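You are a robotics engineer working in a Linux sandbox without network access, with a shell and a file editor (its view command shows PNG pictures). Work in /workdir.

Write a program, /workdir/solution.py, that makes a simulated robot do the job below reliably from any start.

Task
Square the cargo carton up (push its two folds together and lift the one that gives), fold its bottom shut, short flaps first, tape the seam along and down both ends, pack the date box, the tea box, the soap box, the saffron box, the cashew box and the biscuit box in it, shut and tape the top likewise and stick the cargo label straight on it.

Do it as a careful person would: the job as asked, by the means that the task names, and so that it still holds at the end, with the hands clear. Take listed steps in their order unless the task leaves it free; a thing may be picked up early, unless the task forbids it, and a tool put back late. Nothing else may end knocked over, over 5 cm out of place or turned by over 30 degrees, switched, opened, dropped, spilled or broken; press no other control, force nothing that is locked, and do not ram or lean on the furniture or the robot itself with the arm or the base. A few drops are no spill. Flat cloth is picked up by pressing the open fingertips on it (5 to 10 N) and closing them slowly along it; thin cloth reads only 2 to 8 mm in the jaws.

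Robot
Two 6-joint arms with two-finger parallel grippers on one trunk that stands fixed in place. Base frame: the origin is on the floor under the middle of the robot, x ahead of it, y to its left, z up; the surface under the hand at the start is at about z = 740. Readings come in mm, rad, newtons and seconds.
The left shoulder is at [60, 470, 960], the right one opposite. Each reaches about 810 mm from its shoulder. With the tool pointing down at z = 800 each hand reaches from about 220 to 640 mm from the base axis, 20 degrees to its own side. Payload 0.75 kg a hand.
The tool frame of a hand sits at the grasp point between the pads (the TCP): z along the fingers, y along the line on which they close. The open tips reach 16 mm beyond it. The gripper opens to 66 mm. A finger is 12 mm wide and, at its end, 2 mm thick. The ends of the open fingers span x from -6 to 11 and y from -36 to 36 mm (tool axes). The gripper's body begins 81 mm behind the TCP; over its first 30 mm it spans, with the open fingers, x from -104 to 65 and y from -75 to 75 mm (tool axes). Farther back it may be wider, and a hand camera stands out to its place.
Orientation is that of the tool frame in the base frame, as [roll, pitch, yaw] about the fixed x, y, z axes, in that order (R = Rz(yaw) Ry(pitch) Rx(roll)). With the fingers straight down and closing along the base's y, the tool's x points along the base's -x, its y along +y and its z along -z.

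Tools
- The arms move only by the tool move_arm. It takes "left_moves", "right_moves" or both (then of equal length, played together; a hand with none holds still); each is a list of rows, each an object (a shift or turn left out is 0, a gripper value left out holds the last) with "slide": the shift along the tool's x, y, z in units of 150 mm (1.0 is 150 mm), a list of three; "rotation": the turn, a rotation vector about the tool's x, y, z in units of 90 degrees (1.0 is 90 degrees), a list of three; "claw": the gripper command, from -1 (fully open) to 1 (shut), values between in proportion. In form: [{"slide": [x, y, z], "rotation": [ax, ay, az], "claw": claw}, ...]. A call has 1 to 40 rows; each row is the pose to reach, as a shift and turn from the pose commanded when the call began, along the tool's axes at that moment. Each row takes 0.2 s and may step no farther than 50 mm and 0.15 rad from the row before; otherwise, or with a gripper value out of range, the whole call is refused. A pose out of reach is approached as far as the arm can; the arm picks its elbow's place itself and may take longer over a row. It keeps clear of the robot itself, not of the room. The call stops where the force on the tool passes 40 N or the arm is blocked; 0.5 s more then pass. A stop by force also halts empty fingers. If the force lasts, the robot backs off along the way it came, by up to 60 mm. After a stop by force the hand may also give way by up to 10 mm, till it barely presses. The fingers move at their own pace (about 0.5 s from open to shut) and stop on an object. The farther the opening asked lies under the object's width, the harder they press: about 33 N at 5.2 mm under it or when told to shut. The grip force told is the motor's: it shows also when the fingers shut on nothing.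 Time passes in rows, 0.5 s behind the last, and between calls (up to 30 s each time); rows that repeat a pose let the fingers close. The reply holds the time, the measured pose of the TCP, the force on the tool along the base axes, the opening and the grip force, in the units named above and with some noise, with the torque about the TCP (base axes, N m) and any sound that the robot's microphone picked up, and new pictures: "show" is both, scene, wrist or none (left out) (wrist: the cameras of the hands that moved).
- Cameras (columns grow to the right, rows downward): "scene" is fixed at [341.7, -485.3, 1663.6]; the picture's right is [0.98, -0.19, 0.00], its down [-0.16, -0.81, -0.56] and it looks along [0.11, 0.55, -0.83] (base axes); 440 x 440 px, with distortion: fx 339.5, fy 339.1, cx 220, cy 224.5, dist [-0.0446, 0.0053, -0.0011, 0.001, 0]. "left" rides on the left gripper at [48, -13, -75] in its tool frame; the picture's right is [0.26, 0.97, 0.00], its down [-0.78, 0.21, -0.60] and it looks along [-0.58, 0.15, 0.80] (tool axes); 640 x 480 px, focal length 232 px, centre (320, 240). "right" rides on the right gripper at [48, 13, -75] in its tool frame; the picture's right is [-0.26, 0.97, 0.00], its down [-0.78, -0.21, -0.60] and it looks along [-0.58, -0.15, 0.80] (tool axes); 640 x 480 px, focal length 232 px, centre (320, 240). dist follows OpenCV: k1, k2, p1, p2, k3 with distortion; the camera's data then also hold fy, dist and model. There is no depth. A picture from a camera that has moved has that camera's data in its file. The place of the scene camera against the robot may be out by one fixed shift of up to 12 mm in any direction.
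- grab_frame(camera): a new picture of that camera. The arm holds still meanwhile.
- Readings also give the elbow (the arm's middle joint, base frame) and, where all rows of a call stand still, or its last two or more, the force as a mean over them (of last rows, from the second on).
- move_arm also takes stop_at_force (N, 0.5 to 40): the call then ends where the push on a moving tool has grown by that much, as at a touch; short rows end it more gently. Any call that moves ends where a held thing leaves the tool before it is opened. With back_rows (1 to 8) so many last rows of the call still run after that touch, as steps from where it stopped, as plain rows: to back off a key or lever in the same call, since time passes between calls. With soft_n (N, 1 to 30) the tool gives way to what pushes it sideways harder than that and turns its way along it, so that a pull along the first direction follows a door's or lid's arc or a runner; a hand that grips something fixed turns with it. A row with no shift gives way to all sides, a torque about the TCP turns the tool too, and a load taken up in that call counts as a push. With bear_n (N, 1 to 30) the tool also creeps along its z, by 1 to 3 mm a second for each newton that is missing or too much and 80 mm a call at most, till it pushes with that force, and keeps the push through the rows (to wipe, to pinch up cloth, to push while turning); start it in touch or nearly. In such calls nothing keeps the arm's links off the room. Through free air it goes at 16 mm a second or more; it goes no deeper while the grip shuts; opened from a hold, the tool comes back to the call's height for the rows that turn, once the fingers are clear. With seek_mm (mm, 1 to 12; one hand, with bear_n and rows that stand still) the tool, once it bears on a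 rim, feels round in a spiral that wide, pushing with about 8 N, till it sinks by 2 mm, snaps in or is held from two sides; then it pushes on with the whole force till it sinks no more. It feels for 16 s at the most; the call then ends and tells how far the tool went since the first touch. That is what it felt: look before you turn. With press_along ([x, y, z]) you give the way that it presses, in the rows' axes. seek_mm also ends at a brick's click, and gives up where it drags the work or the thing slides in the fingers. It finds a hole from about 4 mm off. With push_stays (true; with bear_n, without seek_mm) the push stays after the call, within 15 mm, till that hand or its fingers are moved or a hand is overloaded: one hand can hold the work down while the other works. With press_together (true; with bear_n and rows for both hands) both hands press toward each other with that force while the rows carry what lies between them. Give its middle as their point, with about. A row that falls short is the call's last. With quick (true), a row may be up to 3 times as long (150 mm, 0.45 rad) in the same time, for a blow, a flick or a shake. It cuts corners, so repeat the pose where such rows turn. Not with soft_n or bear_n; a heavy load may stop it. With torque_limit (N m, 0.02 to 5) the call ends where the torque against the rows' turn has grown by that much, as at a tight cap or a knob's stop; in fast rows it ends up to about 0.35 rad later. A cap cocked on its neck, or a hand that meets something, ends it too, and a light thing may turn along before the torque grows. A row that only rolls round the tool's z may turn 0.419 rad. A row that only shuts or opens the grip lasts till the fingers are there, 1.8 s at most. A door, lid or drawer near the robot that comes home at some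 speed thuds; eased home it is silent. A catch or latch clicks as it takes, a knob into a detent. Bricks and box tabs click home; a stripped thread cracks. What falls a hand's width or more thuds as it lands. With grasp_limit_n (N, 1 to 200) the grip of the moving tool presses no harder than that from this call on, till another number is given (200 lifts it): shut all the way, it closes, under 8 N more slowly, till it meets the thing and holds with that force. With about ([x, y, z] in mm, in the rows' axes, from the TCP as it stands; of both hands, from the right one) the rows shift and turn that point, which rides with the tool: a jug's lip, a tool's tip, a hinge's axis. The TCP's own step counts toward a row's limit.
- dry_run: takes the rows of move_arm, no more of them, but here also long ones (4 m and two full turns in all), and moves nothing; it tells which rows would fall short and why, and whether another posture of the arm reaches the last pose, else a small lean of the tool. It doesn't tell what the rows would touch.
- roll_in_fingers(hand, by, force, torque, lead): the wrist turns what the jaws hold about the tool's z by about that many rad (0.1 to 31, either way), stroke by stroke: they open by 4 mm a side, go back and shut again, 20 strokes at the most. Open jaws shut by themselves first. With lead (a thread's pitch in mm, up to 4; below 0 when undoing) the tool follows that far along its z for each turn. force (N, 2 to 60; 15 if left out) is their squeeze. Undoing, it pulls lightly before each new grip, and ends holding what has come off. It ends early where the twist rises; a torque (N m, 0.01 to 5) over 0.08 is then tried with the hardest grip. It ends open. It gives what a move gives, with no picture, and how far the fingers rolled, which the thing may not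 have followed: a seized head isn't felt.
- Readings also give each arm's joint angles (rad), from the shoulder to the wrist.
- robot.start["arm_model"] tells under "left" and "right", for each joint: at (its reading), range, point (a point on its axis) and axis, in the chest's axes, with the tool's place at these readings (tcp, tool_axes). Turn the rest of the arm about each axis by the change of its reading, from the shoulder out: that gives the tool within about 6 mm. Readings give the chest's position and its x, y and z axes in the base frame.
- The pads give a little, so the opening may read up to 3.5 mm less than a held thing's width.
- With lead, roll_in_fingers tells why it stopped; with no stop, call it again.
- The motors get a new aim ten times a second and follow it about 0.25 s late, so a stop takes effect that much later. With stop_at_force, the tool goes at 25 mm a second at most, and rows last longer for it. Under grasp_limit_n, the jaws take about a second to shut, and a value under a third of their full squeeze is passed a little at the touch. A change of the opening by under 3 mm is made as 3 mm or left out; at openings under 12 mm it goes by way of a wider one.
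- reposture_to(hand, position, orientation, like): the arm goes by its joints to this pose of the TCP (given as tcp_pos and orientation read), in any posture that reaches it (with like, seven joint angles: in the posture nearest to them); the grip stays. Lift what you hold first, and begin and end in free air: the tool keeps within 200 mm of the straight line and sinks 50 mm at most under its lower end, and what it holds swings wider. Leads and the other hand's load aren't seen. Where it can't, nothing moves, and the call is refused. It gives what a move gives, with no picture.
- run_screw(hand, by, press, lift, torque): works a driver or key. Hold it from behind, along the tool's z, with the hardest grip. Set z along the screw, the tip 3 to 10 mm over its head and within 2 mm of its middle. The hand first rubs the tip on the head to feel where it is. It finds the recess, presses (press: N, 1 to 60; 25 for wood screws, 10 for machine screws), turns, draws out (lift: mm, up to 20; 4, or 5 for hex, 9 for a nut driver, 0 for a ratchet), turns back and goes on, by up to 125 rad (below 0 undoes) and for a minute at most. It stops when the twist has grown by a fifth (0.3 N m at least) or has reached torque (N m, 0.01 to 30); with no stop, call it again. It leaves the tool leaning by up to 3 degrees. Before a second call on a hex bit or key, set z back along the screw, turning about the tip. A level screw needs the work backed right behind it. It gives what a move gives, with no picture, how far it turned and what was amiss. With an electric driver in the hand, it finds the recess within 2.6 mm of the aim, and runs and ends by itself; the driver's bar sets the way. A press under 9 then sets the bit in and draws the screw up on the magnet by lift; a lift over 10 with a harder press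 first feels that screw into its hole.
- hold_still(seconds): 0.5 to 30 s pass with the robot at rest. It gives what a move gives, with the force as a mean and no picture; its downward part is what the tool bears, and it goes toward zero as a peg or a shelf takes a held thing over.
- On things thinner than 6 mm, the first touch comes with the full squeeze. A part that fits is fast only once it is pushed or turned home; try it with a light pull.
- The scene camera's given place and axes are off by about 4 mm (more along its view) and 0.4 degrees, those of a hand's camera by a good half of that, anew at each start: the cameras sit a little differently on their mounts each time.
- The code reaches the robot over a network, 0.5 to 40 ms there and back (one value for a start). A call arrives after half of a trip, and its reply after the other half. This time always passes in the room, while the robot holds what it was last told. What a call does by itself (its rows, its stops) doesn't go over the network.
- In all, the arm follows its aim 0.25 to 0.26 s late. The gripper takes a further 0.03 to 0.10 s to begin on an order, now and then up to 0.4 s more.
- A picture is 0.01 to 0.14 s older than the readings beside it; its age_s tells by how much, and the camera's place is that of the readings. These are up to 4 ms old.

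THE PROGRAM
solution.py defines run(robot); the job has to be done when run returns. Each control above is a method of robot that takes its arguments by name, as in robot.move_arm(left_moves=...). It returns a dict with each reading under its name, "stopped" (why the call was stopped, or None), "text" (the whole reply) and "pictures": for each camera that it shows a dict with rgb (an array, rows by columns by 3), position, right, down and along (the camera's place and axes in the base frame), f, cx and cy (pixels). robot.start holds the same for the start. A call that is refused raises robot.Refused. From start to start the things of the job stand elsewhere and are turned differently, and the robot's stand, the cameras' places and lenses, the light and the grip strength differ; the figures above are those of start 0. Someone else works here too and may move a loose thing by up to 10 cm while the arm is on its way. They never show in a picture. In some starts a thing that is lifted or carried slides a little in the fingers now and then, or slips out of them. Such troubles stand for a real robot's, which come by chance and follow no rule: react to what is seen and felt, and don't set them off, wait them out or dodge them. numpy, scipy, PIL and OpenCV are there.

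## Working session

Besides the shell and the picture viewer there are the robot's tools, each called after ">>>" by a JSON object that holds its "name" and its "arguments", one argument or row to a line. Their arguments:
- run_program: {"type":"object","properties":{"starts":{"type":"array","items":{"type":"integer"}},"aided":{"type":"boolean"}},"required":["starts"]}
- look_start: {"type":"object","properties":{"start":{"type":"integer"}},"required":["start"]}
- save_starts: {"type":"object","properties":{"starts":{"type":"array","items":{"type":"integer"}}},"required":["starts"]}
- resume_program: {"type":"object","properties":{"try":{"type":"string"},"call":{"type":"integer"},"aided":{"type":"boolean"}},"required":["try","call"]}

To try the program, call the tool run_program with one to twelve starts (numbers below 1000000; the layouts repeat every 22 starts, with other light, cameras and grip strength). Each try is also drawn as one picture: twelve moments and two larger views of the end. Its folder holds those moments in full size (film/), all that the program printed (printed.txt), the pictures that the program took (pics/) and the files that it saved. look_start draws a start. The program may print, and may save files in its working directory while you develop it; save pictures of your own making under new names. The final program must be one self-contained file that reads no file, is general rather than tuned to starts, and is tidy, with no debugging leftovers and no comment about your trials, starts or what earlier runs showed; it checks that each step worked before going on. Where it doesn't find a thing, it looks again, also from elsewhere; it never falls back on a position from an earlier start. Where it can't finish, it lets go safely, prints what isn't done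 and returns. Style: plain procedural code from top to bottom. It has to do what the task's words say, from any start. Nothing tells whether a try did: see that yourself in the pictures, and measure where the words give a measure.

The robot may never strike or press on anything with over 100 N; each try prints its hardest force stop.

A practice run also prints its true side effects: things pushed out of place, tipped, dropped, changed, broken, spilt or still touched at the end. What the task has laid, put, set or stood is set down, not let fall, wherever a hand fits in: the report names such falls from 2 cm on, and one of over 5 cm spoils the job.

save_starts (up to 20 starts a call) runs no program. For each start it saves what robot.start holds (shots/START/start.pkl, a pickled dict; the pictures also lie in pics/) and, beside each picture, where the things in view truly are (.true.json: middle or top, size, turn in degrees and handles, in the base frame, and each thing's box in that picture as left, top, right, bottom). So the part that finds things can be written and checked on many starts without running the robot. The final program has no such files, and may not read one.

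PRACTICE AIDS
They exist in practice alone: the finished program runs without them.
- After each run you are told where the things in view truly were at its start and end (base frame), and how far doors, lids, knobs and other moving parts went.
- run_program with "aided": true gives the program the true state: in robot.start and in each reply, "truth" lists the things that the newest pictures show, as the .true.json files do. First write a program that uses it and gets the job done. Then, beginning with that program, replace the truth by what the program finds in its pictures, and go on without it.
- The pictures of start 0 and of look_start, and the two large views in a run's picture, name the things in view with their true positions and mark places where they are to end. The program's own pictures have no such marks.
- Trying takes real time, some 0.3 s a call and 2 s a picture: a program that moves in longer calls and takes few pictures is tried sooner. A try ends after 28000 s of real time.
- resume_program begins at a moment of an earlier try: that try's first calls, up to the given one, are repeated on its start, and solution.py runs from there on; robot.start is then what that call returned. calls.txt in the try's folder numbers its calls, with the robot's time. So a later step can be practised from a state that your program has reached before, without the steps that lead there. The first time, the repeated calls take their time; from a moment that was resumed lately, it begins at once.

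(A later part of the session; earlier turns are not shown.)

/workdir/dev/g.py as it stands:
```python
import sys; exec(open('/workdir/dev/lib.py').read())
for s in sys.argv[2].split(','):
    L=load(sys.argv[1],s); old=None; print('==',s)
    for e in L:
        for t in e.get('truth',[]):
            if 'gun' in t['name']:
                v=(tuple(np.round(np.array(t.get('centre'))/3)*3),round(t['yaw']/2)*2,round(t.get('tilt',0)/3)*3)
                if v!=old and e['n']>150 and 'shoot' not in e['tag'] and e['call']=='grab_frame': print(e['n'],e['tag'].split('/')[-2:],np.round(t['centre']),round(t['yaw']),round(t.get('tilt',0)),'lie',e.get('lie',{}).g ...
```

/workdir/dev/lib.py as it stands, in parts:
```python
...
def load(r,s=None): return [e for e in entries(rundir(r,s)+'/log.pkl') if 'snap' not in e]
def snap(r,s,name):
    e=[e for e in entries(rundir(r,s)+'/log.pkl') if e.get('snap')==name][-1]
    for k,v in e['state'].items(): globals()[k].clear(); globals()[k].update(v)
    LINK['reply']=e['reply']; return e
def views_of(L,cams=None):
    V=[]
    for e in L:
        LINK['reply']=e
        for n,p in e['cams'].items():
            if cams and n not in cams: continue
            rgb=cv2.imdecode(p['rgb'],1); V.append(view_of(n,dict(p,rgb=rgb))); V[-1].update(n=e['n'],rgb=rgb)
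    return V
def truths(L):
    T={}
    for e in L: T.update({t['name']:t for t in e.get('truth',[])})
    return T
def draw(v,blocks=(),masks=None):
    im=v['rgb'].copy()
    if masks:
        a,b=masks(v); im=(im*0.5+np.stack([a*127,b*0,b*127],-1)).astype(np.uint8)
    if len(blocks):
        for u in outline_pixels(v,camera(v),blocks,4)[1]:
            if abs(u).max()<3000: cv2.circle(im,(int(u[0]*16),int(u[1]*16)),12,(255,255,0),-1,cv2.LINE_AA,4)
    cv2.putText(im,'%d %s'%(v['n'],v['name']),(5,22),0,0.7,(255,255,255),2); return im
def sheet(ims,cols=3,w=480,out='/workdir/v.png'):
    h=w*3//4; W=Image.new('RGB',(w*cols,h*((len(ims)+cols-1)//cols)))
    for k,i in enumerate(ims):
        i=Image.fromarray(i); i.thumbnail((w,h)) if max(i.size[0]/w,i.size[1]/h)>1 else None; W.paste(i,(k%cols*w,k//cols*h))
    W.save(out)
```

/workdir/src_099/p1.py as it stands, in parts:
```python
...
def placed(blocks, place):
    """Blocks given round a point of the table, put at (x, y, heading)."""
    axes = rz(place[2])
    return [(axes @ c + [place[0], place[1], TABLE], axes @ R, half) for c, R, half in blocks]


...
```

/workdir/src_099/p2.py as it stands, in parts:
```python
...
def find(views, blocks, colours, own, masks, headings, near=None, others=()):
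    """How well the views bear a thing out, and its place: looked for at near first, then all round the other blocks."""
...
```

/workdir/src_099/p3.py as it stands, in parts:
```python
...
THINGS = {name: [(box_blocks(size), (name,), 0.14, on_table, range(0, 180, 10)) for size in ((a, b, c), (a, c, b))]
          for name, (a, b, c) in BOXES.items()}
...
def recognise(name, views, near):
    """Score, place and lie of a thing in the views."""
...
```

```bash
cd /workdir; python3 dev/g.py 100 128 | tail -20 | cut -c1-200; python3 dev/v.py 100 128 652 656
```

```text
441 ['see_gun', 'see_gun:1499'] [ 565. -138. 1020.] -31 91 lie None
442 ['see_carton', 'see_carton:1039'] [ 565. -138. 1020.] -30 91 lie None
448 ['see_carton', 'see_carton:1039'] [ 562. -132.  943.] -32 90 lie None
454 ['see_gun', 'see_gun:1499'] [ 510. -106. 1015.] -36 90 lie None
459 ['see_gun', 'see_gun:1499'] [ 413.  -45. 1004.] -34 90 lie None
475 ['tape_seam', 'put_gun_down:1562'] [ 522. -391.  769.] 88 0 lie None
505 ['see_gun', 'see_gun:1499'] [ 521. -395.  906.] 88 14 lie None
508 ['see_gun', 'see_gun:1499'] [ 565. -137. 1022.] -31 91 lie None
509 ['see_carton', 'see_carton:1039'] [ 566. -137. 1022.] -30 91 lie None
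515 ['see_carton', 'see_carton:1039'] [ 560. -138.  942.] -33 90 lie None
521 ['see_gun', 'see_gun:1499'] [ 514. -111. 1017.] -34 90 lie None
526 ['see_gun', 'see_gun:1499'] [ 414.  -49. 1004.] -36 90 lie None
542 ['tape_seam', 'put_gun_down:1562'] [ 522. -391.  769.] 88 0 lie None
570 ['see_gun', 'see_gun:1499'] [ 520. -391.  902.] 89 14 lie None
578 ['tape_seam', 'put_gun_down:1562'] [ 569. -539.  767.] -129 176 lie None
606 ['drag', 'drag:1105'] [ 501. -468.  769.] -138 180 lie None
624 ['drag', 'drag:1105'] [ 492. -452.  767.] -99 176 lie None
633 ['drag', 'drag:1105'] [ 479. -451.  769.] -98 180 lie None
642 ['drag', 'drag:1105'] [ 520. -451.  769.] -97 180 lie None
651 ['drag', 'drag:1105'] [ 559. -450.  769.] -96 180 lie None
652 drag:1105 C=(459 29 792) y-33 t90 w=89 bt=90
653 travel:481 R(-1 1 0) F(2 0 0) g0 ft=90 lt=90
656 travel:481 R(-1 -2 -2) F(-3 -0 -0) g56
```

View /workdir/v.png

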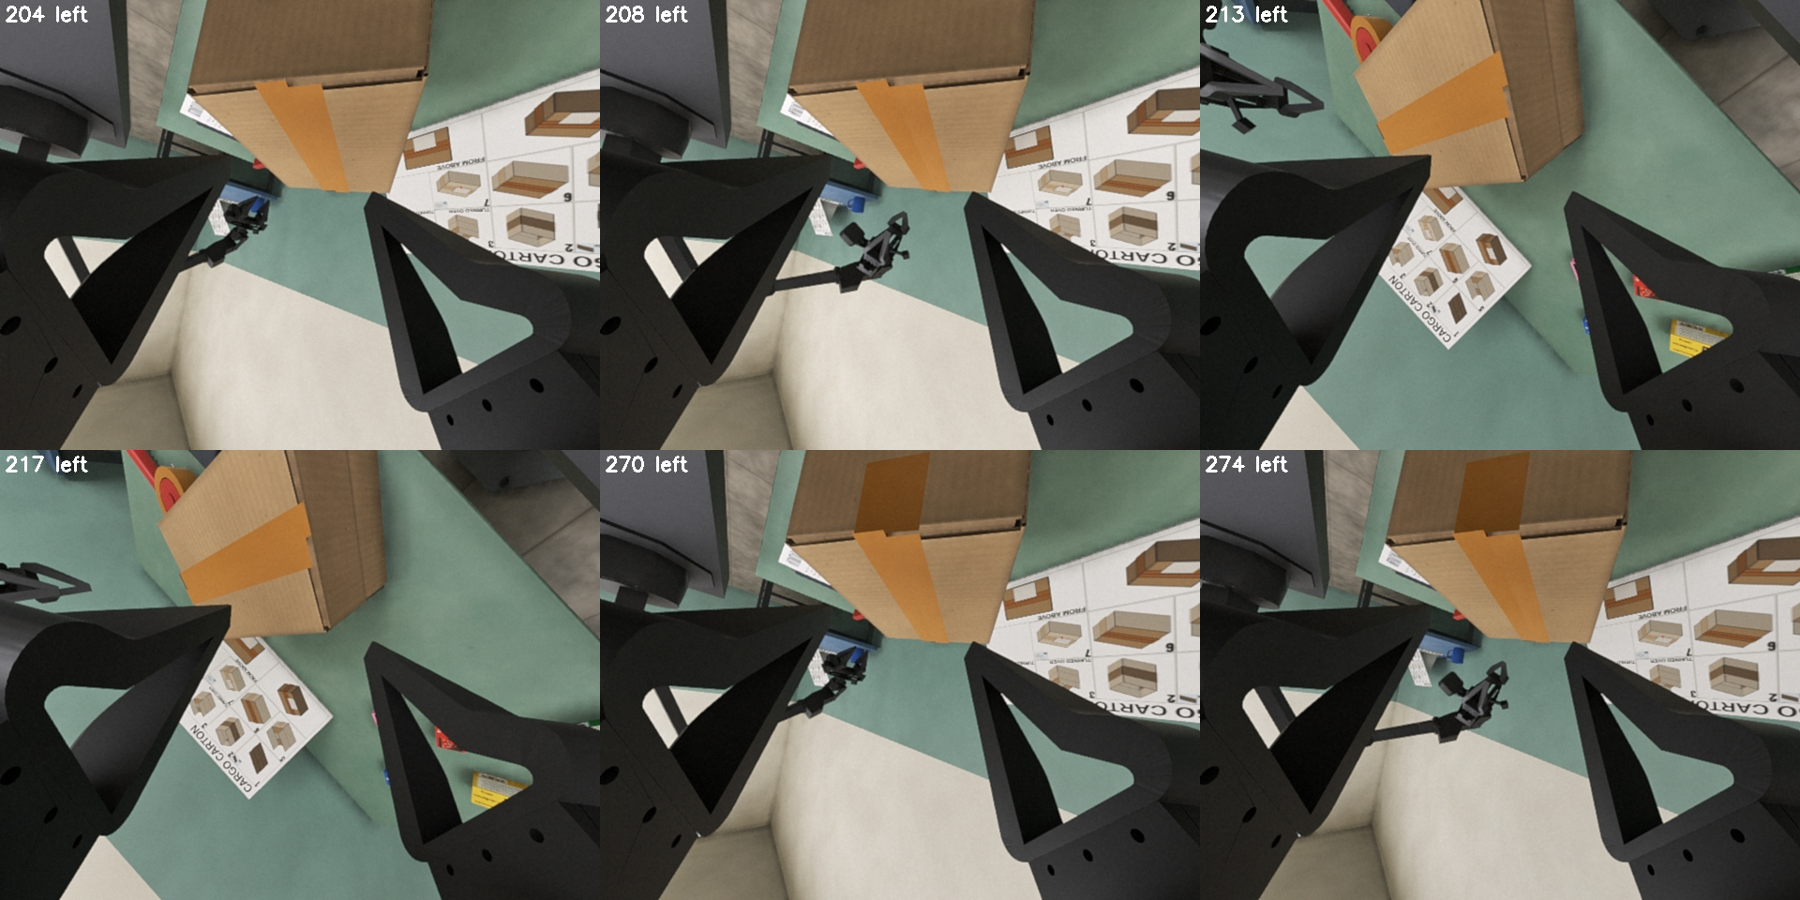

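```bash
cd /workdir; cat dev/v.py | head -40; cat dev/lib.py | head -80; sed -n '/^def fit/,$p' src/p2.py
```

```text
# v.py run start n0 n1 : per-call table
import sys; exec(open('/workdir/dev/lib.py').read())
r,s=sys.argv[1],sys.argv[2]; L=load(r,s); n0,n1=int(sys.argv[3]),int(sys.argv[4]); old={}
f=lambda v:'(%s)'%' '.join('%.0f'%x for x in v)
for e in L:
    if not n0<=e['n']<=n1: continue
    CAL.update(e['cal']); LINK['reply']=e; o=[]
    for h in e['moved']:
        o.append('%s%s F%s g%.0f'%(h[0].upper(),f(pose_of(h)[0]-NEXT[h][0]) if (NEXT:=next((x['aim'] for x in L if x['n']==e['n']),None)) and NEXT.get(h) else '',f(e[h+'_wrist_force']),e[h+'_finger_gap']))
    for t in e.get('truth',[]):
        n=t['name']; k=None
        if n=='cargo carton': k,v='C','%s y%.0f t%.0f'%(f(t['centre']),t['yaw'],t['tilt'])
        elif n.endswith('wall'): k,v='w','%.0f'%(t['now'] if 'back' not in n else 180-t['now'])
        elif n.endswith('flap'): k,v=''.join(w[0] for w in n.split()[2:4]),'%.0f'%t['now']
        elif len(sys.argv)>5 and any(x in n for x in sys.argv[5].split(',')): k,v=n[:9],'%s y%.0f t%.0f'%(f(t.get('centre',t.get('top'))),t['yaw'],t.get('tilt',0))
        if k and old.get(k,'0')!=v.replace('-0','0'): o.append(k+'='+v); old[k]=v.replace('-0','0')
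    if o: print(e['n'],e['tag'].split('/')[-1],*o)
import pickle,glob,json,time,sys,os
for _f in sorted(glob.glob('/workdir/src/p*.py')): exec(compile(open(_f).read(),_f,'exec'))
from PIL import Image, ImageDraw
np.set_printoptions(precision=1,suppress=True,linewidth=200)
def entries(path):
    with open(path,'rb') as f:
        while True:
            try: yield pickle.load(f)
            except EOFError: return
def rundir(r,s=None):
    if r=='-': r=sorted(glob.glob('/workdir/runs/*'))[-1].split('/')[-1][:3]
    return glob.glob('/workdir/runs/%s_start%s'%(r,'*' if s is None else s))[0]
def starts(r): return sorted(int(d.split('start')[1]) for d in glob.glob('/workdir/runs/%s_start*'%rundir(r).split('/')[-1][:3]))
def load(r,s=None): return [e for e in entries(rundir(r,s)+'/log.pkl') if 'snap' not in e]
def snap(r,s,name):
    e=[e for e in entries(rundir(r,s)+'/log.pkl') if e.get('snap')==name][-1]
    for k,v in e['state'].items(): globals()[k].clear(); globals()[k].update(v)
    LINK['reply']=e['reply']; return e
def views_of(L,cams=None):
    V=[]
    for e in L:
        LINK['reply']=e
        for n,p in e['cams'].items():
            if cams and n not in cams: continue
            rgb=cv2.imdecode(p['rgb'],1); V.append(view_of(n,dict(p,rgb=rgb))); V[-1].update(n=e['n'],rgb=rgb)
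    return V
def truths(L):
    T={}
    for e in L: T.update({t['name']:t for t in e.get('truth',[])})
    return T
def draw(v,blocks=(),masks=None):
    im=v['rgb'].copy()
    if masks:
        a,b=masks(v); im=(im*0.5+np.stack([a*127,b*0,b*127],-1)).astype(np.uint8)
    if len(blocks):
        for u in outline_pixels(v,camera(v),blocks,4)[1]:
            if abs(u).max()<3000: cv2.circle(im,(int(u[0]*16),int(u[1]*16)),12,(255,255,0),-1,cv2.LINE_AA,4)
    cv2.putText(im,'%d %s'%(v['n'],v['name']),(5,22),0,0.7,(255,255,255),2); return im
def sheet(ims,cols=3,w=480,out='/workdir/v.png'):
    h=w*3//4; W=Image.new('RGB',(w*cols,h*((len(ims)+cols-1)//cols)))
    for k,i in enumerate(ims):
        i=Image.fromarray(i); i.thumbnail((w,h)) if max(i.size[0]/w,i.size[1]/h)>1 else None; W.paste(i,(k%cols*w,k//cols*h))
    W.save(out)
def fit(views, model, guess, doubt, masks, reaches, spacing=8.0, cameras=None):
    """The values near guess for which the blocks of model(values) have the outline that the views show."""
    guess, doubt = np.array(guess, float), np.array(doubt, float)
    if not views:
        return guess
    fixed = [camera(view) for view in views]
    cameras = cameras or (lambda values: fixed)
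    sides = [masks(view) for view in views]
    change = np.zeros(len(guess))
    for reach in reaches:
        values = guess + change * doubt
        edges = [find_edges(view, cam, model(values), side, reach, spacing) for view, cam, side in zip(views, cameras(values), sides)]

        def misses(trial):
            blocks = model(guess + trial * doubt)
            miss = np.concatenate([((project(view, on_blocks(blocks, marks), cam) - pixels) * normals).sum(1)
                                   for view, cam, (marks, normals, pixels) in zip(views, cameras(guess + trial * doubt), edges)])
            return np.r_[np.sign(miss) * np.sqrt(np.log1p((miss / (0.15 * reach + 0.3)) ** 2)) / 2, trial]

        change = least_squares(misses, change, max_nfev=12).x
    return guess + change * doubt


def agreement(views, blocks, masks, spacing=8.0):
    """The share of the outline that the views bear out, of all that they show of it."""
    right = wrong = 0
    for view in views:
        inside, outside = masks(view)
        _, pixels, normals = outline_pixels(view, camera(view), blocks, spacing)
        inner, outer = pixels - 3.5 * normals, pixels + 3.5 * normals
        right += np.minimum(sample(inside, inner), sample(np.maximum(outside, 0.6 * (1 - inside)), outer)).sum()
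        wrong += np.maximum(sample(outside - colour(view, 'dark'), inner), sample(inside, outer)).sum()
    return right / (right + wrong + 4)


def search(views, blocks, shade, headings, centre=(520, 0), radius=(380, 760)):
    """The place (x, y, heading) on the table at which the blocks lie most on, and least beside, the shade."""
    extent = max(norm(c[:2]) + norm((np.abs(R) @ half)[:2]) for c, R, half in blocks)
    cell = 4.0 if extent < 120 else 7.0
    low = min(c[2] - np.abs(R[2]) @ half for c, R, half in blocks)
    high = max(c[2] + np.abs(R[2]) @ half for c, R, half in blocks)
    margin = math.ceil((extent + 20) / cell)

    def grid(middle, cells, z):
        x, y = np.meshgrid(*(m + cell * np.arange(-n, n + 1) for m, n in zip(middle, cells)), indexing='ij')
        return np.stack([x, y, np.full_like(x, z)], -1)

    heights = np.linspace(low + 1, high - 1, 1 + min(3, int((high - low) / 15)))[::-1]
    cells = [int(r / cell) + margin for r in radius]
    plans = []
    for z in heights:
        pixels = [project(view, grid(centre, cells, TABLE + z)) for view in views]
        seen = sum(sample(1 - 0.9 * colour(view, 'dark'), p) for view, p in zip(views, pixels))
        plans.append((sum(sample(shade(view), p) for view, p in zip(views, pixels)) / (seen + 0.3)).astype(np.float32))
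    best = (-np.inf, None)
    for angle in headings:
        away = np.array([distances(grid((0, 0), (margin, margin), z).reshape(-1, 3) @ rz(angle), blocks) for z in heights])
        on, beside = away < cell / 2, (away > cell) & (away < 20)
        kernels = (on / on.sum() - 0.5 * beside / beside.sum()).reshape(-1, 2 * margin + 1, 2 * margin + 1).astype(np.float32)
        score = sum(cv2.filter2D(plan, -1, kernel) for plan, kernel in zip(plans, kernels))[margin:-margin, margin:-margin]
        spot = np.unravel_index(np.argmax(score), score.shape)
        if score[spot] > best[0]:
            best = (score[spot], np.r_[centre + cell * (np.array(spot) + margin - cells), angle])
    return best[1]


# ---------------------------------------------------------------- the things

BOXES = {'date': (100, 55, 36), 'tea': (90, 52, 40), 'soap': (85, 52, 30),
         'saffron': (60, 45, 22), 'cashew': (85, 50, 38), 'biscuit': (95, 48, 35)}
LABEL_HEIGHT = 75.0
LABEL = [block((0, 0, LABEL_HEIGHT), np.eye(3), (57, 38, 0.2))]
FEEDER = [block((26, 0, 37), np.eye(3), (60, 60, 38))]
LEAFLET = [block((66, 0, 133), ry(26.5), (0.5, 210, 148))]
HUB, ROLLER = np.array([125, 26.4, 0]), np.array([230.4, -35, 0])  # from the middle of the gun's handle
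HANDLE = [block((0, 0, 0), np.eye(3), (65, 9.5, 15.5))]
ROLL = [block(HUB, rz(a), (53.5, 7, 25)) for a in range(0, 180, 15)]
HUB_FACE = [block(HUB + 24 * UP, rz(a), (37.7, 5, 1)) for a in range(0, 180, 15)]
NOSE = [block((205, -22, 0), rz(-25), (38, 13, 27))]
PLATE = [block((100, 12, -28), np.eye(3), (47, 29, 1))]
GUN_LIES = [(np.eye(3), 29.0), (ry(-21) @ rx(-90), 53.5), (ry(-4) @ rx(180), 29.0)]  # flat, on edge, upside down: axes and hub's height
LYING = np.array([[0.0, 0, -1], [1, 0, 0], [0, -1, 0]])  # the carton's axes while its bottom faces the robot
FLAT_SKEW = 88.0


def side_of(skew, k):
    """Side k of the carton in its own frame: middle, outward way, half length and half height."""
    s = 1 if k < 2 else -1
    if k % 2:
        out, middle = np.array([0.0, s, 0]), s * 85 * np.array([sin(skew), cos(skew), 0])
    else:
        out, middle = s * np.array([cos(skew), -sin(skew), 0]), np.array([s * 120.0, 0, 0])
    return middle + 1.75 * out, out, (85, 120)[k % 2], (46.8, 50.8)[k % 2]


def carton_blocks(middle, axes, skew, upper=(0, 0, 0, 0), lower=(0, 0, 0, 0)):
    """Walls and flaps; a flap is at 0 degrees in line with its wall and at 90 when shut."""
    blocks = []
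    for k in range(4):
        wall, out, length, height = side_of(skew, k)
        along = np.array([-out[1], out[0], 0])
        blocks.append(block(middle + axes @ wall, axes @ np.column_stack([out, along, UP]), (1.75, length, height)))
        for s, angle in ((1, upper[k]), (-1, lower[k])):
            way, face = s * cos(angle) * UP - sin(angle) * out, s * sin(angle) * UP + cos(angle) * out
            flap = wall + s * height * UP + 43 * way + 1.75 * (face - out)
            blocks.append(block(middle + axes @ flap, axes @ np.column_stack([s * face, along, way]), (1.75, length - 2, 43)))
    return blocks


def lying(x, y, angle, skew):
    """Middle, axes and skew of the carton when it lies on the long wall whose middle is at x, y."""
    axes = rz(angle) @ LYING
    return np.array([x, y, TABLE + 1.75]) - axes @ side_of(skew, 1)[0], axes, skew


def box_blocks(size):
    return [block((0, 0, size[2] / 2), np.eye(3), np.array(size) / 2)]


def flat_blocks(skew):
    return [(c - TABLE * UP, R, half) for c, R, half in carton_blocks(*lying(0, 0, 0, skew))]


def gun_blocks(parts, lie=0):
    """Parts of the gun, given from the point of the table under its hub."""
    axes, height = GUN_LIES[lie]
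    return [(axes @ (c - HUB) + height * UP, axes @ R, half) for c, R, half in parts]


def on_table(view):
    """Masks for the inside and outside of anything coloured that stands on the table."""
    return 1 - paint(view, ('table', 'dark')), colour(view, 'table')


def card_on_table(view):
    return colour(view, 'brown'), colour(view, 'table')


def card_in_room(view):
    return colour(view, 'brown'), paint(view, ('table', 'white'))


def red_on_rest(view):
    return colour(view, 'red'), 1 - colour(view, 'red')


def gun_on_table(view):
    return paint(view, ('red', 'brown')), paint(view, ('table', 'white'))


def white_on_rest(view):
    return colour(view, 'white'), 1 - colour(view, 'white')


def white_on_table(view):
    return colour(view, 'white'), colour(view, 'table')


def share_of(views, colours, points):
    """The share of these points that the views show in the colours, of those that no arm hides."""
    pixels = [project(view, points) for view in views]
    return (sum(sample(paint(view, colours), p).sum() for view, p in zip(views, pixels))
            / (sum(sample(1 - colour(view, 'dark'), p).sum() for view, p in zip(views, pixels)) + 0.1 * len(points)))


def points_of(blocks, heights=(-1, 0, 1), count=5):
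    grid = np.array([(x, y, z) for x in np.linspace(-1, 1, count) for y in np.linspace(-1, 1, count) for z in heights])
    return np.vstack([c + (grid * half) @ R.T for c, R, half in blocks])


def find(views, blocks, colours, own, masks, headings, near=None, others=()):
    """How well the views bear a thing out, and its place: looked for at near first, then all round the other blocks."""
    def shade(view):
        return paint(view, colours) - masks(view)[1]

    best = (0.0, near)
    areas = [] if near is None else [(near[2] + np.arange(-swing, swing + 1, 6), near[:2], (far, far))
                                     for far, swing in ((24, 30), (0, 0), (130, 30))]
    for area in areas + [(headings,)] if views else ():
        hidden = [] if area[1:] else [points_of([(c, R, half + 6)], (-1, 1), 3) for c, R, half in others]
        place = search([blacked_out(view, hidden) for view in views] if hidden else views, blocks, shade, *area)
        place = fit(views, lambda values: placed(blocks, values), place, (10, 10, 10), masks, (10, 5, 3), 5.0)
        found = placed(blocks, place)
        shares = [share_of(views, names, points_of([b], (0, 1), 12)) for b, names in zip(found[:4:3], (colours[:1], colours))]
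        score = agreement(views, found, masks, 5.0) * min(1, min(shares) / own)
        best = max((score, place), best, key=lambda x: x[0])
        if score > 0.7:
            break
    return best
```

```bash
cd /workdir; cat > /tmp/a.py <<'E'
exec(open('/workdir/dev/lib.py').read())
L=load('100',128); snap('100',128,'tape2')
ims=[]
for n0,n1,pl in ((650,652,(535,-489.2,-99.5)),(654,655,(534.5,-473.9,-103.4)),(666,667,(535.1,-488.4,-99.4))):
    V=views_of([e for e in L if n0<=e['n']<=n1])
    print([(v['n'],v['name']) for v in V])
    for lie in range(3):
        s,p=find(V,*THINGS['gun'][lie],np.array(pl,float)); print(lie,round(s,2),p)
    s,p,lie=recognise('gun',V,np.array(pl,float))
    for v in V: ims.append(draw(v,placed(THINGS['gun'][lie][0],p)))
sheet(ims[:6],3,600)
t=truths([e for e in L if e['n']<=667]); print([v for k,v in t.items() if 'gun' in k])
E
python3 /tmp/a.py
```

```text
[(651, 'scene'), (652, 'right')]
0 0.0 [170. 637.  20.]
1 0.02 [ 530.1 -494.9 -103.5]
2 0.65 [ 535.  -489.2  -99.5]
[(654, 'scene'), (655, 'right')]
0 0.0 [170. 637.  20.]
1 0.36 [ 525.7 -471.3 -108.5]
2 0.81 [ 534.8 -469.7 -103.5]
[(666, 'right'), (667, 'scene')]
0 0.0 [170. 637.  20.]
1 0.02 [ 531.2 -484.1 -102.7]
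2 0.68 [ 534.7 -488.6  -99.2]
[{'name': 'red tape gun', 'centre': [559.0, -450.0, 769.0], 'size': [307.0, 125.0, 58.0], 'yaw': -96.0, 'tilt': 180, 'foot_top_z': [740.0, 798.0], 'handles': [[586.0, -359.0, 769.0]]}]
```

View /workdir/v.png

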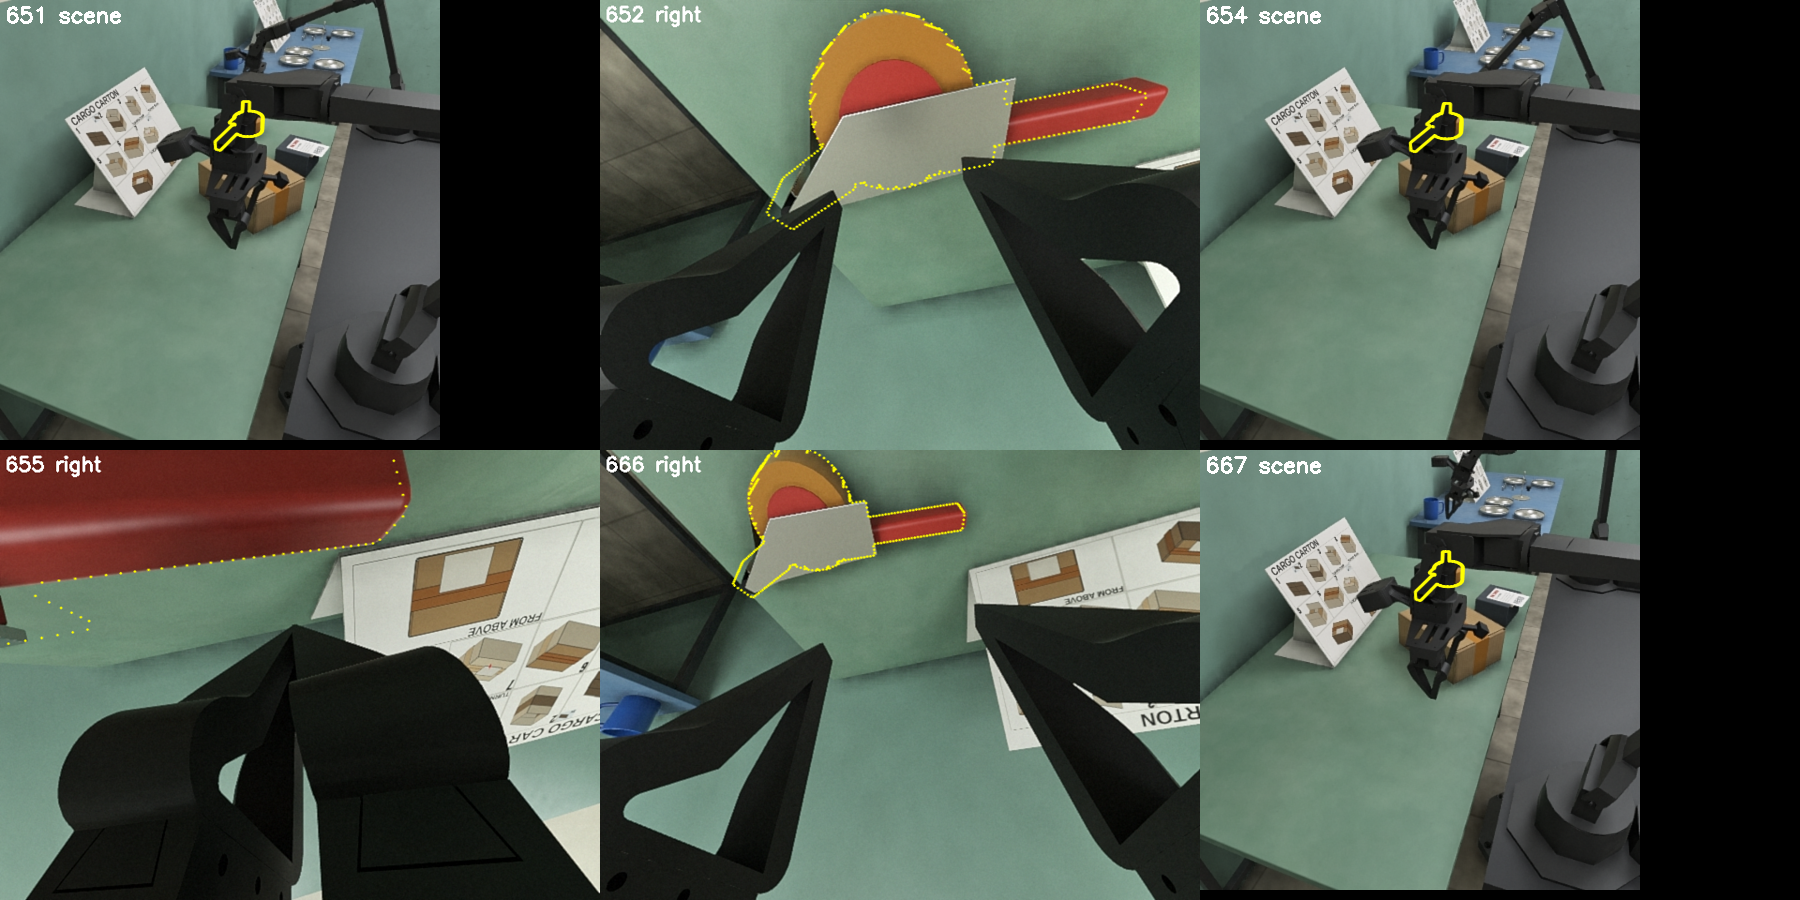

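```bash
cd /workdir; cat /tmp/pr.py; ls runs/100_start128 | head; cat dev/b.sh; grep -n -A12 'RESUME' dev/*.py | head -60; cat src/p9.py
```

```text
def probe():
    LINK['reply'] = LINK['robot'].hold_still(seconds=0.5)
    for h in HANDS: resync(h)
    for n in ('date', 'tea'): ROOM.pop(n)
    note_place('soap', np.array([693, 152.5, 99.2]))
    global glide_both
    _gb = glide_both
    def gb(stations, gaps=None, step=12, free=False):
        if step != 8: return _gb(stations, gaps, step, free)
        a, b = aim_of('left'), stations[0]['left']
        for k in range(1, 6):
            _gb([{'left': between(a, b, k / 5)}], step=step)
            r = LINK['robot'].grab_frame(camera='scene')
            p, R, _ = pose_of('left'); say('tip', p + R @ TIP, LINK['reply']['left_wrist_force'], joints('left'), [t['centre'] for t in r['truth'] if 'soap' in t['name']])
        return _gb(stations[1:], gaps, step, free)
    drag('soap', PLACE['soap'] + [-100, 0, 0], {'left': (0, 0, 30)}, 5, 24)
    glide_both = gb
    drag('soap', PLACE['soap'] + [-100, 0, 0], {'left': (0, 0, 30)}, 5, 24)
    glide_both = _gb
    if PLACE['soap'][0] > 660: drag('soap', PLACE['soap'] + [-100, 0, 0], {'left': (0, 0, 30)}, 9, 24)
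    raise KeyboardInterrupt
STEPS[6] = ('pack', probe)
calls.txt
film
film.png
log.pkl
out.txt
pics
printed.txt
solution.py
#!/bin/bash
# usage: b.sh 'SHOW={..};RESUME=(..);STOP=..' [extra files] : builds the dev solution
cd /workdir; o="$1"; shift
{ cat src/p?.py; cat dev/harness.py; echo "SHOW={};RESUME=None;STOP=None;EXP={}"; [ -f dev/probes.py ] && cat dev/probes.py; echo "$o"; for f in "$@"; do cat $f; done; } > solution.py
python3 -m py_compile solution.py
dev/harness.py:63:    if RESUME:
dev/harness.py:64:        e = [e for e in entries(glob.glob('/workdir/runs/%s*/log.pkl' % RESUME[0])[0]) if e.get('snap') == RESUME[1]][-1]
dev/harness.py-65-        for k in STATE: globals()[k].update(e['state'].get(k, {}))
dev/harness.py:66:        H.update(e['H']); robot.start = e['reply']; del STEPS[:[n for n, _ in STEPS].index(RESUME[1])]
dev/harness.py-67-    else:
dev/harness.py-68-        record('start', robot.start, {})
dev/harness.py-69-        for k in EXP:
dev/harness.py-70-            if norm(np.array(pickle.load(open('/workdir/shots/%d/start.pkl' % k, 'rb'))['right_tcp_pos']) - robot.start['right_tcp_pos']) < 1.5: EXP[k]()
dev/harness.py-71-    STEPS[:] = [(n, staged(n, s)) for n, s in STEPS]
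dev/harness.py-72-    try: _run(robot)
dev/harness.py-73-    except KeyboardInterrupt: pass
dev/harness.py-74-    say('== end %.0f s, cpu %.0f' % (H['clock'], time.process_time())); snapshot('end')
# ---------------------------------------------------------------- the job

def let_go():
    """Put back what the hands hold, open them and draw them away."""
    for hand in HANDS:
        try:
            resync(hand)
            if len(ARM[hand]['held']):
                travel(hand, moved(ARM[hand]['taken'], 80 * UP), ARM[hand]['taken'])
                glide(hand, ARM[hand]['taken'], step=6)
            carry(hand)
            grip(hand, min(66, gap_of(hand) + 20))
            draw_back(hand)
            park(hand)
        except Exception as trouble:
            print('The %s hand is not drawn away: %s' % (hand, trouble))


STEPS = [('finding the things', survey), ('squaring the carton', square), ('standing it bottom up', stand_up),
         ('shutting the bottom', shut_flaps), ('taping the bottom', tape_seam), ('turning it over', turn_over),
         ('packing', pack), ('turning it for shutting', slide_carton), ('shutting the top', shut_flaps), ('taping the top', tape_seam),
         ('labelling', label_carton), ('putting the tape gun back', return_gun)]


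def run(robot):
    LINK.update(robot=robot, reply=robot.start)
    for number, (_, step) in enumerate(STEPS):
        try:
            step()
        except Exception as trouble:
            print('Stopped, as %s. Not done: %s.' % (trouble, ', '.join(name for name, _ in STEPS[number:])))
            let_go()
            return
    for hand in HANDS:
        park(hand)
    print('The carton is packed, taped and labelled.')
```

```bash
cd /workdir; grep -n 'drag(\|come_over(' src/p?.py; sed -n '575,582p' runs/100_start128/calls.txt; grep -n -A22 '^def cheapest' src/p1.py; grep -n -A14 '^def park' src/p1.py
```

```text
src/p3.py:114:def come_over(name, paths, gap):
src/p4.py:7:def drag(name, goal, spots, force, gap=66, rise=0):
src/p4.py:29:    if not come_over(name, {hand: [station(0, 50)[hand], station(0)[hand], station(1)[hand]] for hand in spots}, gap):
src/p4.py:87:        drag('carton', goal, {'left': (0, 60, 9), 'right': (0, -210, 13)}, 6)
src/p6.py:41:        drag('gun', np.r_[beside(place, 0, -85, 0)[:2], place[2]], {'right': (0, 48, 58)}, 0, 0, 65)
src/p6.py:43:        drag('gun', np.r_[goal[:2], place[2]], {'right': (0, 0, 54)}, 10, 56)
src/p6.py:47:        drag('gun', place + [0, 0, angle + 6 * side], {'right': on_handle(-35) + [0, 28 * side, 0]}, 0, 0)
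src/p6.py:92:        if not come_over('gun', {'right': gun_path(place)}, 44):
src/p7.py:103:                drag(name, goal, {'left': (0, 0, height)}, 5, min(24, width - 12))
src/p7.py:105:        if not come_over(name, {'left': [box_grasp(name, slot, place + [0, 0, half_turn], across, lift) for lift in (70, 20, 0)]}, 66):
src/p8.py:36:        if not come_over('label', {'right': label_approach(pitch) + label_peel(pitch)}, 66):
575 1236.6 s move_arm
576 1237.9 s move_arm
577 1240.4 s hold_still
578 1240.4 s grab_frame
579 1240.5 s grab_frame
580 1252.1 s move_arm
581 1252.1 s grab_frame
582 1257.2 s move_arm
134:def cheapest(places, near, cost, scale):
135-    """The place for which its cost and its distance from near, counted in scales, are least together."""
136-    best = (np.inf, near)
137-    for place in sorted(places, key=lambda place: norm(place - near)):
138-        if norm(place - near) / scale < best[0]:
139-            best = min(best, (cost(place) + norm(place - near) / scale, place), key=lambda x: x[0])
140-    return best[1]
141-
142-
143-# ---------------------------------------------------------------- the arms' kinematics
144-
145-MIRROR = {'left': -1.0, 'right': 1.0}
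146-SHOULDER = {'left': np.array([60.0, 470, 960]), 'right': np.array([60.0, -470, 960])}
147-UPPER_ARM, FOREARM, HAND = np.array([59.55, 0, 300]), 300.0, 199.7
148-EASY_REACH = 593.0   # from shoulder to wrist
149-TIP = (2, 0, 16)
150-LIMITS = np.array([[-174, 174], [-103, 69], [12, 177], [-174, 174], [-104, 125], [-174, 174]])
151-JOINT_COST = np.array([1.5, 1.5, 1.2, 0.5, 0.7, 0.3])
152-
153-
154-def chain(hand, q):
155-    """Elbow, wrist, tool point and tool axes."""
156-    s = MIRROR[hand]
495:def park(hand):
496-    travel(hand, at((300, -430 * MIRROR[hand], 1030), tilted(0, 0)))
497-
498-
```

```bash
cd /workdir; grep -n -B1 -A6 "'tape'" dev/harness.py | cut -c1-220 | head -40; grep -E '^[0-9]+ tape|snap|==' runs/100_start128/out.txt | cut -c1-200; grep -c snap runs/100_start12[134579]/out.txt; python3 dev/v.py 100 128 444 474 gun | cut -c1-170
```

```text
0 == survey 0 s
72 == square 135 s
107 == stand 211 s
139 == shut1 255 s
178 == tape1 347 s
218 !! tape_seam/lay_tape:1617 None heard: snap
238 tape True [0.88, 0.91, 0.91, 0.91, 0.91, 0.91]
238 == flip 499 s
255 == pack 535 s
376 == slide 765 s
390 == shut2 798 s
429 == tape2 893 s
466 !! tape_seam/lay_tape:1617 None heard: snap
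494 tape False [0.12, 0.0, 0.0, 0.13, 0.38, 0.0, 0.0, 0.0, 0.0]
533 !! tape_seam/lay_tape:1617 None heard: snap
561 tape False [0.29, 0.0, 0.0, 0.29, 0.42, 0.0, 0.0, 0.0, 0.0]
588 tape True [0.89, 0.91, 0.91, 0.91, 0.91, 0.91]
803 == end 2026 s, cpu 679
runs/100_start121/out.txt:2
runs/100_start123/out.txt:2
runs/100_start124/out.txt:2
runs/100_start125/out.txt:2
runs/100_start127/out.txt:2
runs/100_start129/out.txt:2
444 see_carton:1039 C=(457 32 792) y-33 t90 red tape =(565 -137 1020) y-30 t91 lt=88 ft=53 bt=52 w=90 rt=88 fb=90 bb=90
445 lay_tape:1593 L(1 -1 1) F(0 -0 1) g66
446 lay_tape:1594 L(-1 4 2) F(-5 10 33) g65 lt=90 red tape =(565 -137 1021) y-29 t91 ft=90 bt=90 rt=90
447 lay_tape:1597 R(0 0 -1) F(6 3 -3) g22 red tape =(562 -132 943) y-32 t90
449 see_carton:1039 rb=90
450 see_carton:1039 red tape =(562 -132 942) y-32 t90
451 lay_tape:1599 R(-9 9 0) F(8 2 -3) g22 red tape =(539 -123 944) y-33 t90
452 lay_tape:1601 R(-9 10 4) F(2 -2 -4) g23 red tape =(527 -112 997) y-31 t91
453 lay_tape:1602 R(0 0 -1) F(5 4 -2) g22 red tape =(510 -106 1015) y-36 t90
455 lay_tape:1604 R(-0 -1 -5) F(2 1 6) g22 red tape =(508 -107 1005) y-37 t89
456 lay_tape:1606 R(-6 2 0) F(2 2 6) g22 red tape =(414 -45 1004) y-36 t90
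457 lay_tape:1607 L(2 -2 -1) F(1 -3 -1) g66 red tape =(413 -45 1004) y-35 t90
458 travel:481 L(0 0 0) F(-5 3 -1) g0 red tape =(413 -45 1004) y-34 t90
460 lay_tape:1610 R(-8 1 -9) F(2 -7 -2) g22 red tape =(250 61 978) y-34 t90
461 lay_tape:1611 L(1 0 0) F(3 -2 20) g0 red tape =(250 62 979) y-34 t90
462 lay_tape:1612 R(-12 2 -4) F(1 -8 -2) g22 red tape =(238 69 978) y-33 t90
463 lay_tape:1613 R(-9 3 -0) F(-0 1 -2) g22 red tape =(219 85 958) y-32 t91
464 lay_tape:1614 R(13 -7 -4) F(-4 2 -3) g23 red tape =(243 73 948) y-36 t89
465 lay_tape:1616 R(3 -2 -0) F(-7 7 -3) g23 red tape =(245 70 906) y-35 t90
466 lay_tape:1617 R(-3 1 2) F(-0 -4 -4) g23 red tape =(272 53 923) y-34 t90
467 lay_tape:1619 R(-0 0 1) F(0 1 -7) g22 red tape =(273 51 975) y-36 t89
468 lay_tape:1620 L(0 1 -1) F(4 -3 -1) g0 red tape =(274 52 978) y-35 t90
469 travel:481 L(1 0 2) F(2 -0 1) g0 red tape =(274 52 980) y-34 t90
470 travel:481 R(-1 -3 0) F(-4 1 -3) g22 red tape =(521 -394 876) y88 t14
471 put_gun_down:1551 R(1 1 2) F(-2 -0 -1) g22 red tape =(523 -391 803) y88 t14
472 put_gun_down:1554 R(-2 -0 -1) F(-5 0 1) g22 red tape =(521 -391 770) y88 t1
473 put_gun_down:1555 R(-1 -0 -1) F(-4 -0 2) g44 red tape =(522 -391 769) y88 t0
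474 put_gun_down:1556 R(-0 2 -0) F(-0 1 -1) g44
```

```bash
cd /workdir; cat > /tmp/a.py <<'E'
exec(open('/workdir/dev/lib.py').read())
L=load('100',128); snap('100',128,'tape2')
V=views_of([e for e in L if 453<=e['n']<=494])
print([(v['n'],v['name']) for v in V])
W=[v for v in V if v['n']>476 and v['name']!='scene'][:4]+[v for v in V if v['n']<460 and v['name']=='right'][:2]
sheet([draw(v) for v in W],3,600)
E
python3 /tmp/a.py
```

```text
[(454, 'right'), (459, 'right'), (475, 'scene'), (476, 'right'), (478, 'left'), (480, 'right'), (481, 'scene'), (482, 'left'), (483, 'right'), (485, 'scene'), (487, 'left'), (489, 'right'), (490, 'scene'), (491, 'left'), (492, 'right'), (494, 'scene')]
```

View /workdir/v.png

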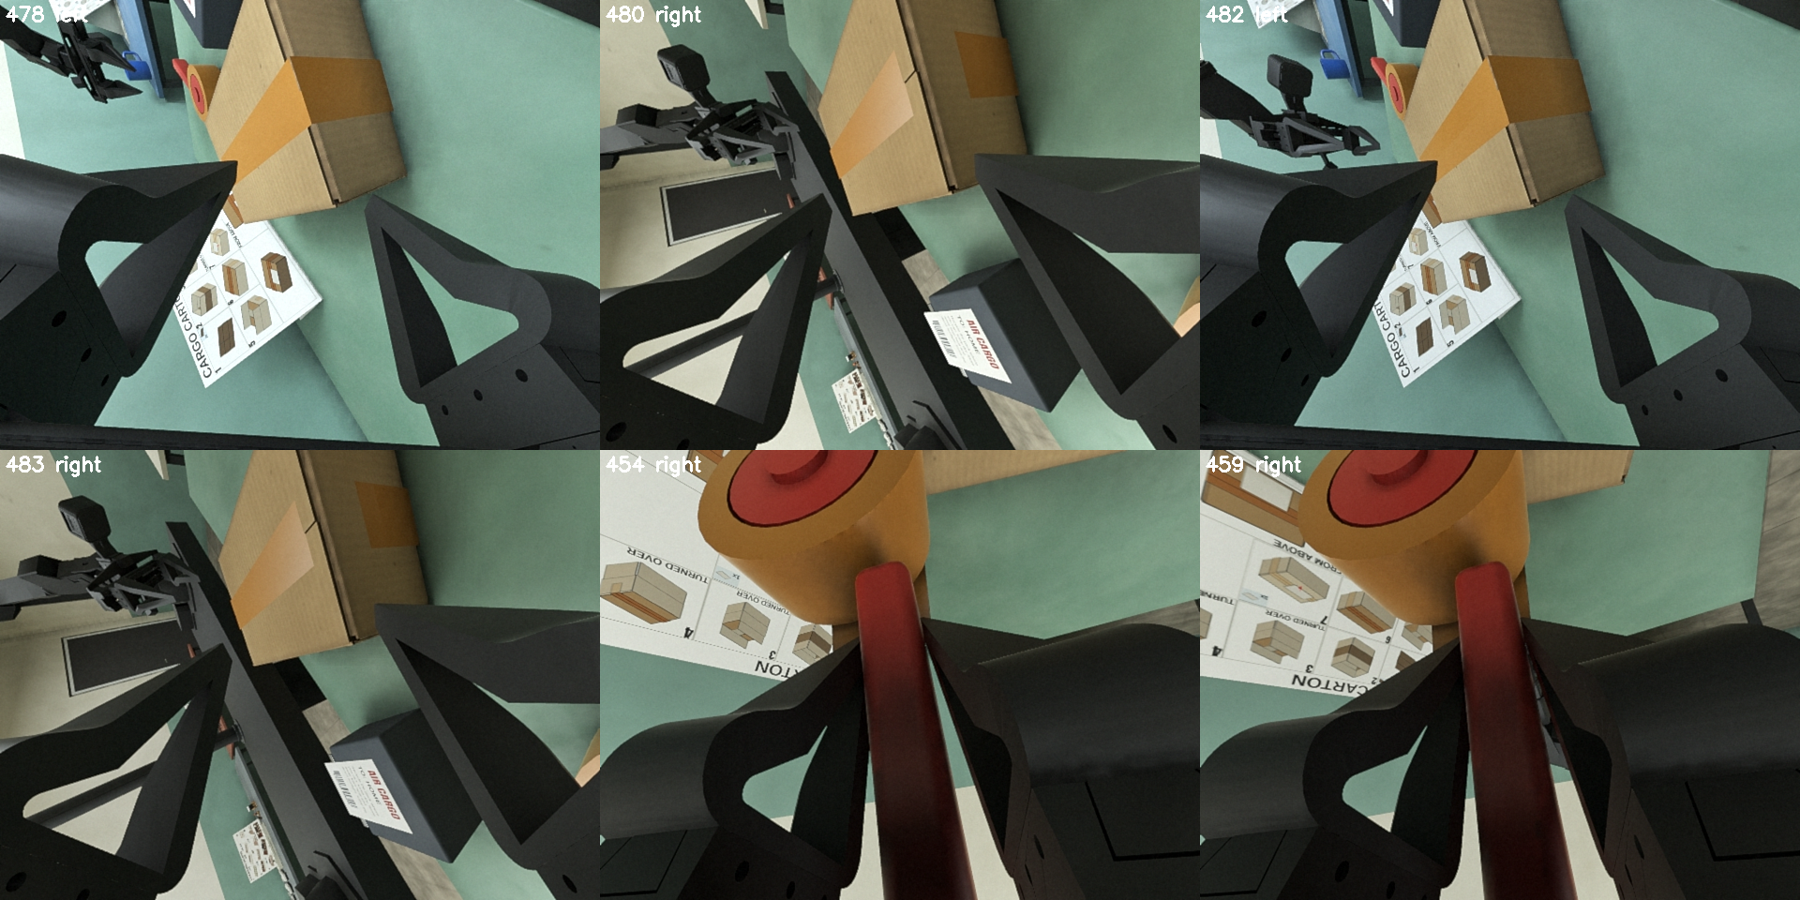

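```bash
cd /workdir; cat > /tmp/a.py <<'E'
exec(open('/workdir/dev/lib.py').read())
L=load('100',128); snap('100',128,'tape2')
V=views_of([e for e in L if 543<=e['n']<=588])
print([(v['n'],v['name']) for v in V])
W=[v for v in V if v['name']!='scene' and v['n'] not in (543,570,579)]
W=[W[i] for i in (0,1,5,-4,-3,-1)]
sheet([draw(v) for v in W],3,600)
E
python3 /tmp/a.py; python3 dev/v.py 100 128 510 536 gun | cut -c1-150;  python3 dev/v.py 100 128 570 588 gun | cut -c1-150; grep -n "tape" dev/harness.py | cut -c1-250
```

```text
[(543, 'right'), (545, 'left'), (547, 'right'), (548, 'scene'), (549, 'left'), (550, 'right'), (552, 'scene'), (554, 'left'), (556, 'right'), (557, 'scene'), (558, 'left'), (559, 'right'), (561, 'scene'), (563, 'scene'), (564, 'right'), (570, 'right'), (578, 'scene'), (579, 'right'), (581, 'left'), (583, 'right'), (584, 'scene'), (585, 'left'), (586, 'right'), (588, 'scene')]
510 see_carton:1039 C=(457 32 792) y-33 t90 red tape =(566 -137 1022) y-30 t91 lt=90 bt=90 ft=90 w=90 rt=90
512 lay_tape:1593 L(1 1 2) F(1 0 2) g66 red tape =(566 -137 1023) y-30 t91
513 lay_tape:1594 L(-0 5 2) F(-7 10 33) g65 C=(459 29 792) y-33 t90 red tape =(566 -136 1024) y-30 t91
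514 lay_tape:1597 R(1 -1 -1) F(6 3 -3) g22 red tape =(560 -138 942) y-33 t90
518 lay_tape:1599 R(-8 8 1) F(7 2 -4) g22 red tape =(542 -126 945) y-33 t90
519 lay_tape:1601 R(-11 11 8) F(3 0 -3) g22 red tape =(528 -115 1000) y-30 t91
520 lay_tape:1602 R(0 -1 1) F(6 4 -3) g22 red tape =(514 -111 1017) y-34 t90
522 lay_tape:1604 R(-0 -2 -5) F(1 1 6) g22 red tape =(511 -112 1005) y-39 t89
523 lay_tape:1606 R(-7 1 -0) F(2 2 2) g22 red tape =(416 -50 1004) y-36 t90
524 lay_tape:1607 L(-1 -1 -2) F(1 -4 -2) g66 red tape =(415 -50 1004) y-36 t90
525 travel:481 L(0 2 0) F(-5 4 -1) g0 red tape =(414 -49 1004) y-36 t90
527 lay_tape:1610 R(-6 -1 -8) F(1 -6 -2) g22 red tape =(255 56 979) y-34 t89
528 lay_tape:1611 L(-1 -2 0) F(2 -1 19) g0 red tape =(254 56 979) y-34 t90
529 lay_tape:1612 R(-12 1 -4) F(1 -6 -2) g22 red tape =(240 64 979) y-33 t90
530 lay_tape:1613 R(-10 1 -0) F(-1 -0 -3) g22 red tape =(222 78 960) y-33 t91
531 lay_tape:1614 R(11 -7 -0) F(-3 -3 -4) g23 red tape =(244 68 952) y-36 t89
532 lay_tape:1616 R(2 -4 -0) F(-6 5 -2) g23 red tape =(246 65 907) y-35 t90
533 lay_tape:1617 R(-3 -0 3) F(-2 -5 -3) g23 red tape =(274 47 924) y-34 t90 w=89
534 lay_tape:1619 R(0 -2 -0) F(-0 -1 -6) g23 red tape =(276 46 974) y-37 t89
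535 lay_tape:1620 L(2 0 -1) F(6 -4 0) g0 red tape =(276 46 976) y-35 t89
536 travel:481 L(-1 -1 -0) F(2 -0 -0) g0 red tape =(277 46 978) y-35 t90
570 see_gun:1499 C=(459 29 792) y-33 t90 red tape =(520 -391 902) y89 t14 w=89 bt=90
571 travel:481 L(-2 -0 1) F(-2 4 -1) g66 red tape =(521 -391 905) y89 t14 lt=90 ft=90
572 travel:481 R(-88 -301 -57) F(-1 -1 -0) g0 red tape =(569 -539 767) y-129 t176
573 draw_back:492 L(2 1 -4) F(-0 -0 -3) g66
574 draw_back:492 R(-0 -2 2) F(-5 -1 -4) g0
575 travel:481 L(1 2 3) F(2 -0 2) g66
576 put_gun_down:1558 R(2 -2 -0) F(0 0 1) g44
579 put_gun_down:1562 rt=90
580 travel:481 L(-0 -0 -1) F(1 -1 1) g66
582 travel:481 R(1 -2 -3) F(-5 -2 2) g66
587 travel:481 L(1 -1 -0) F(-0 -1 -2) g66
61:    STEPS[:] = list(zip('survey square stand shut1 tape1 flip pack slide shut2 tape2 label home'.split(), [s for _, s in STEPS]))
```

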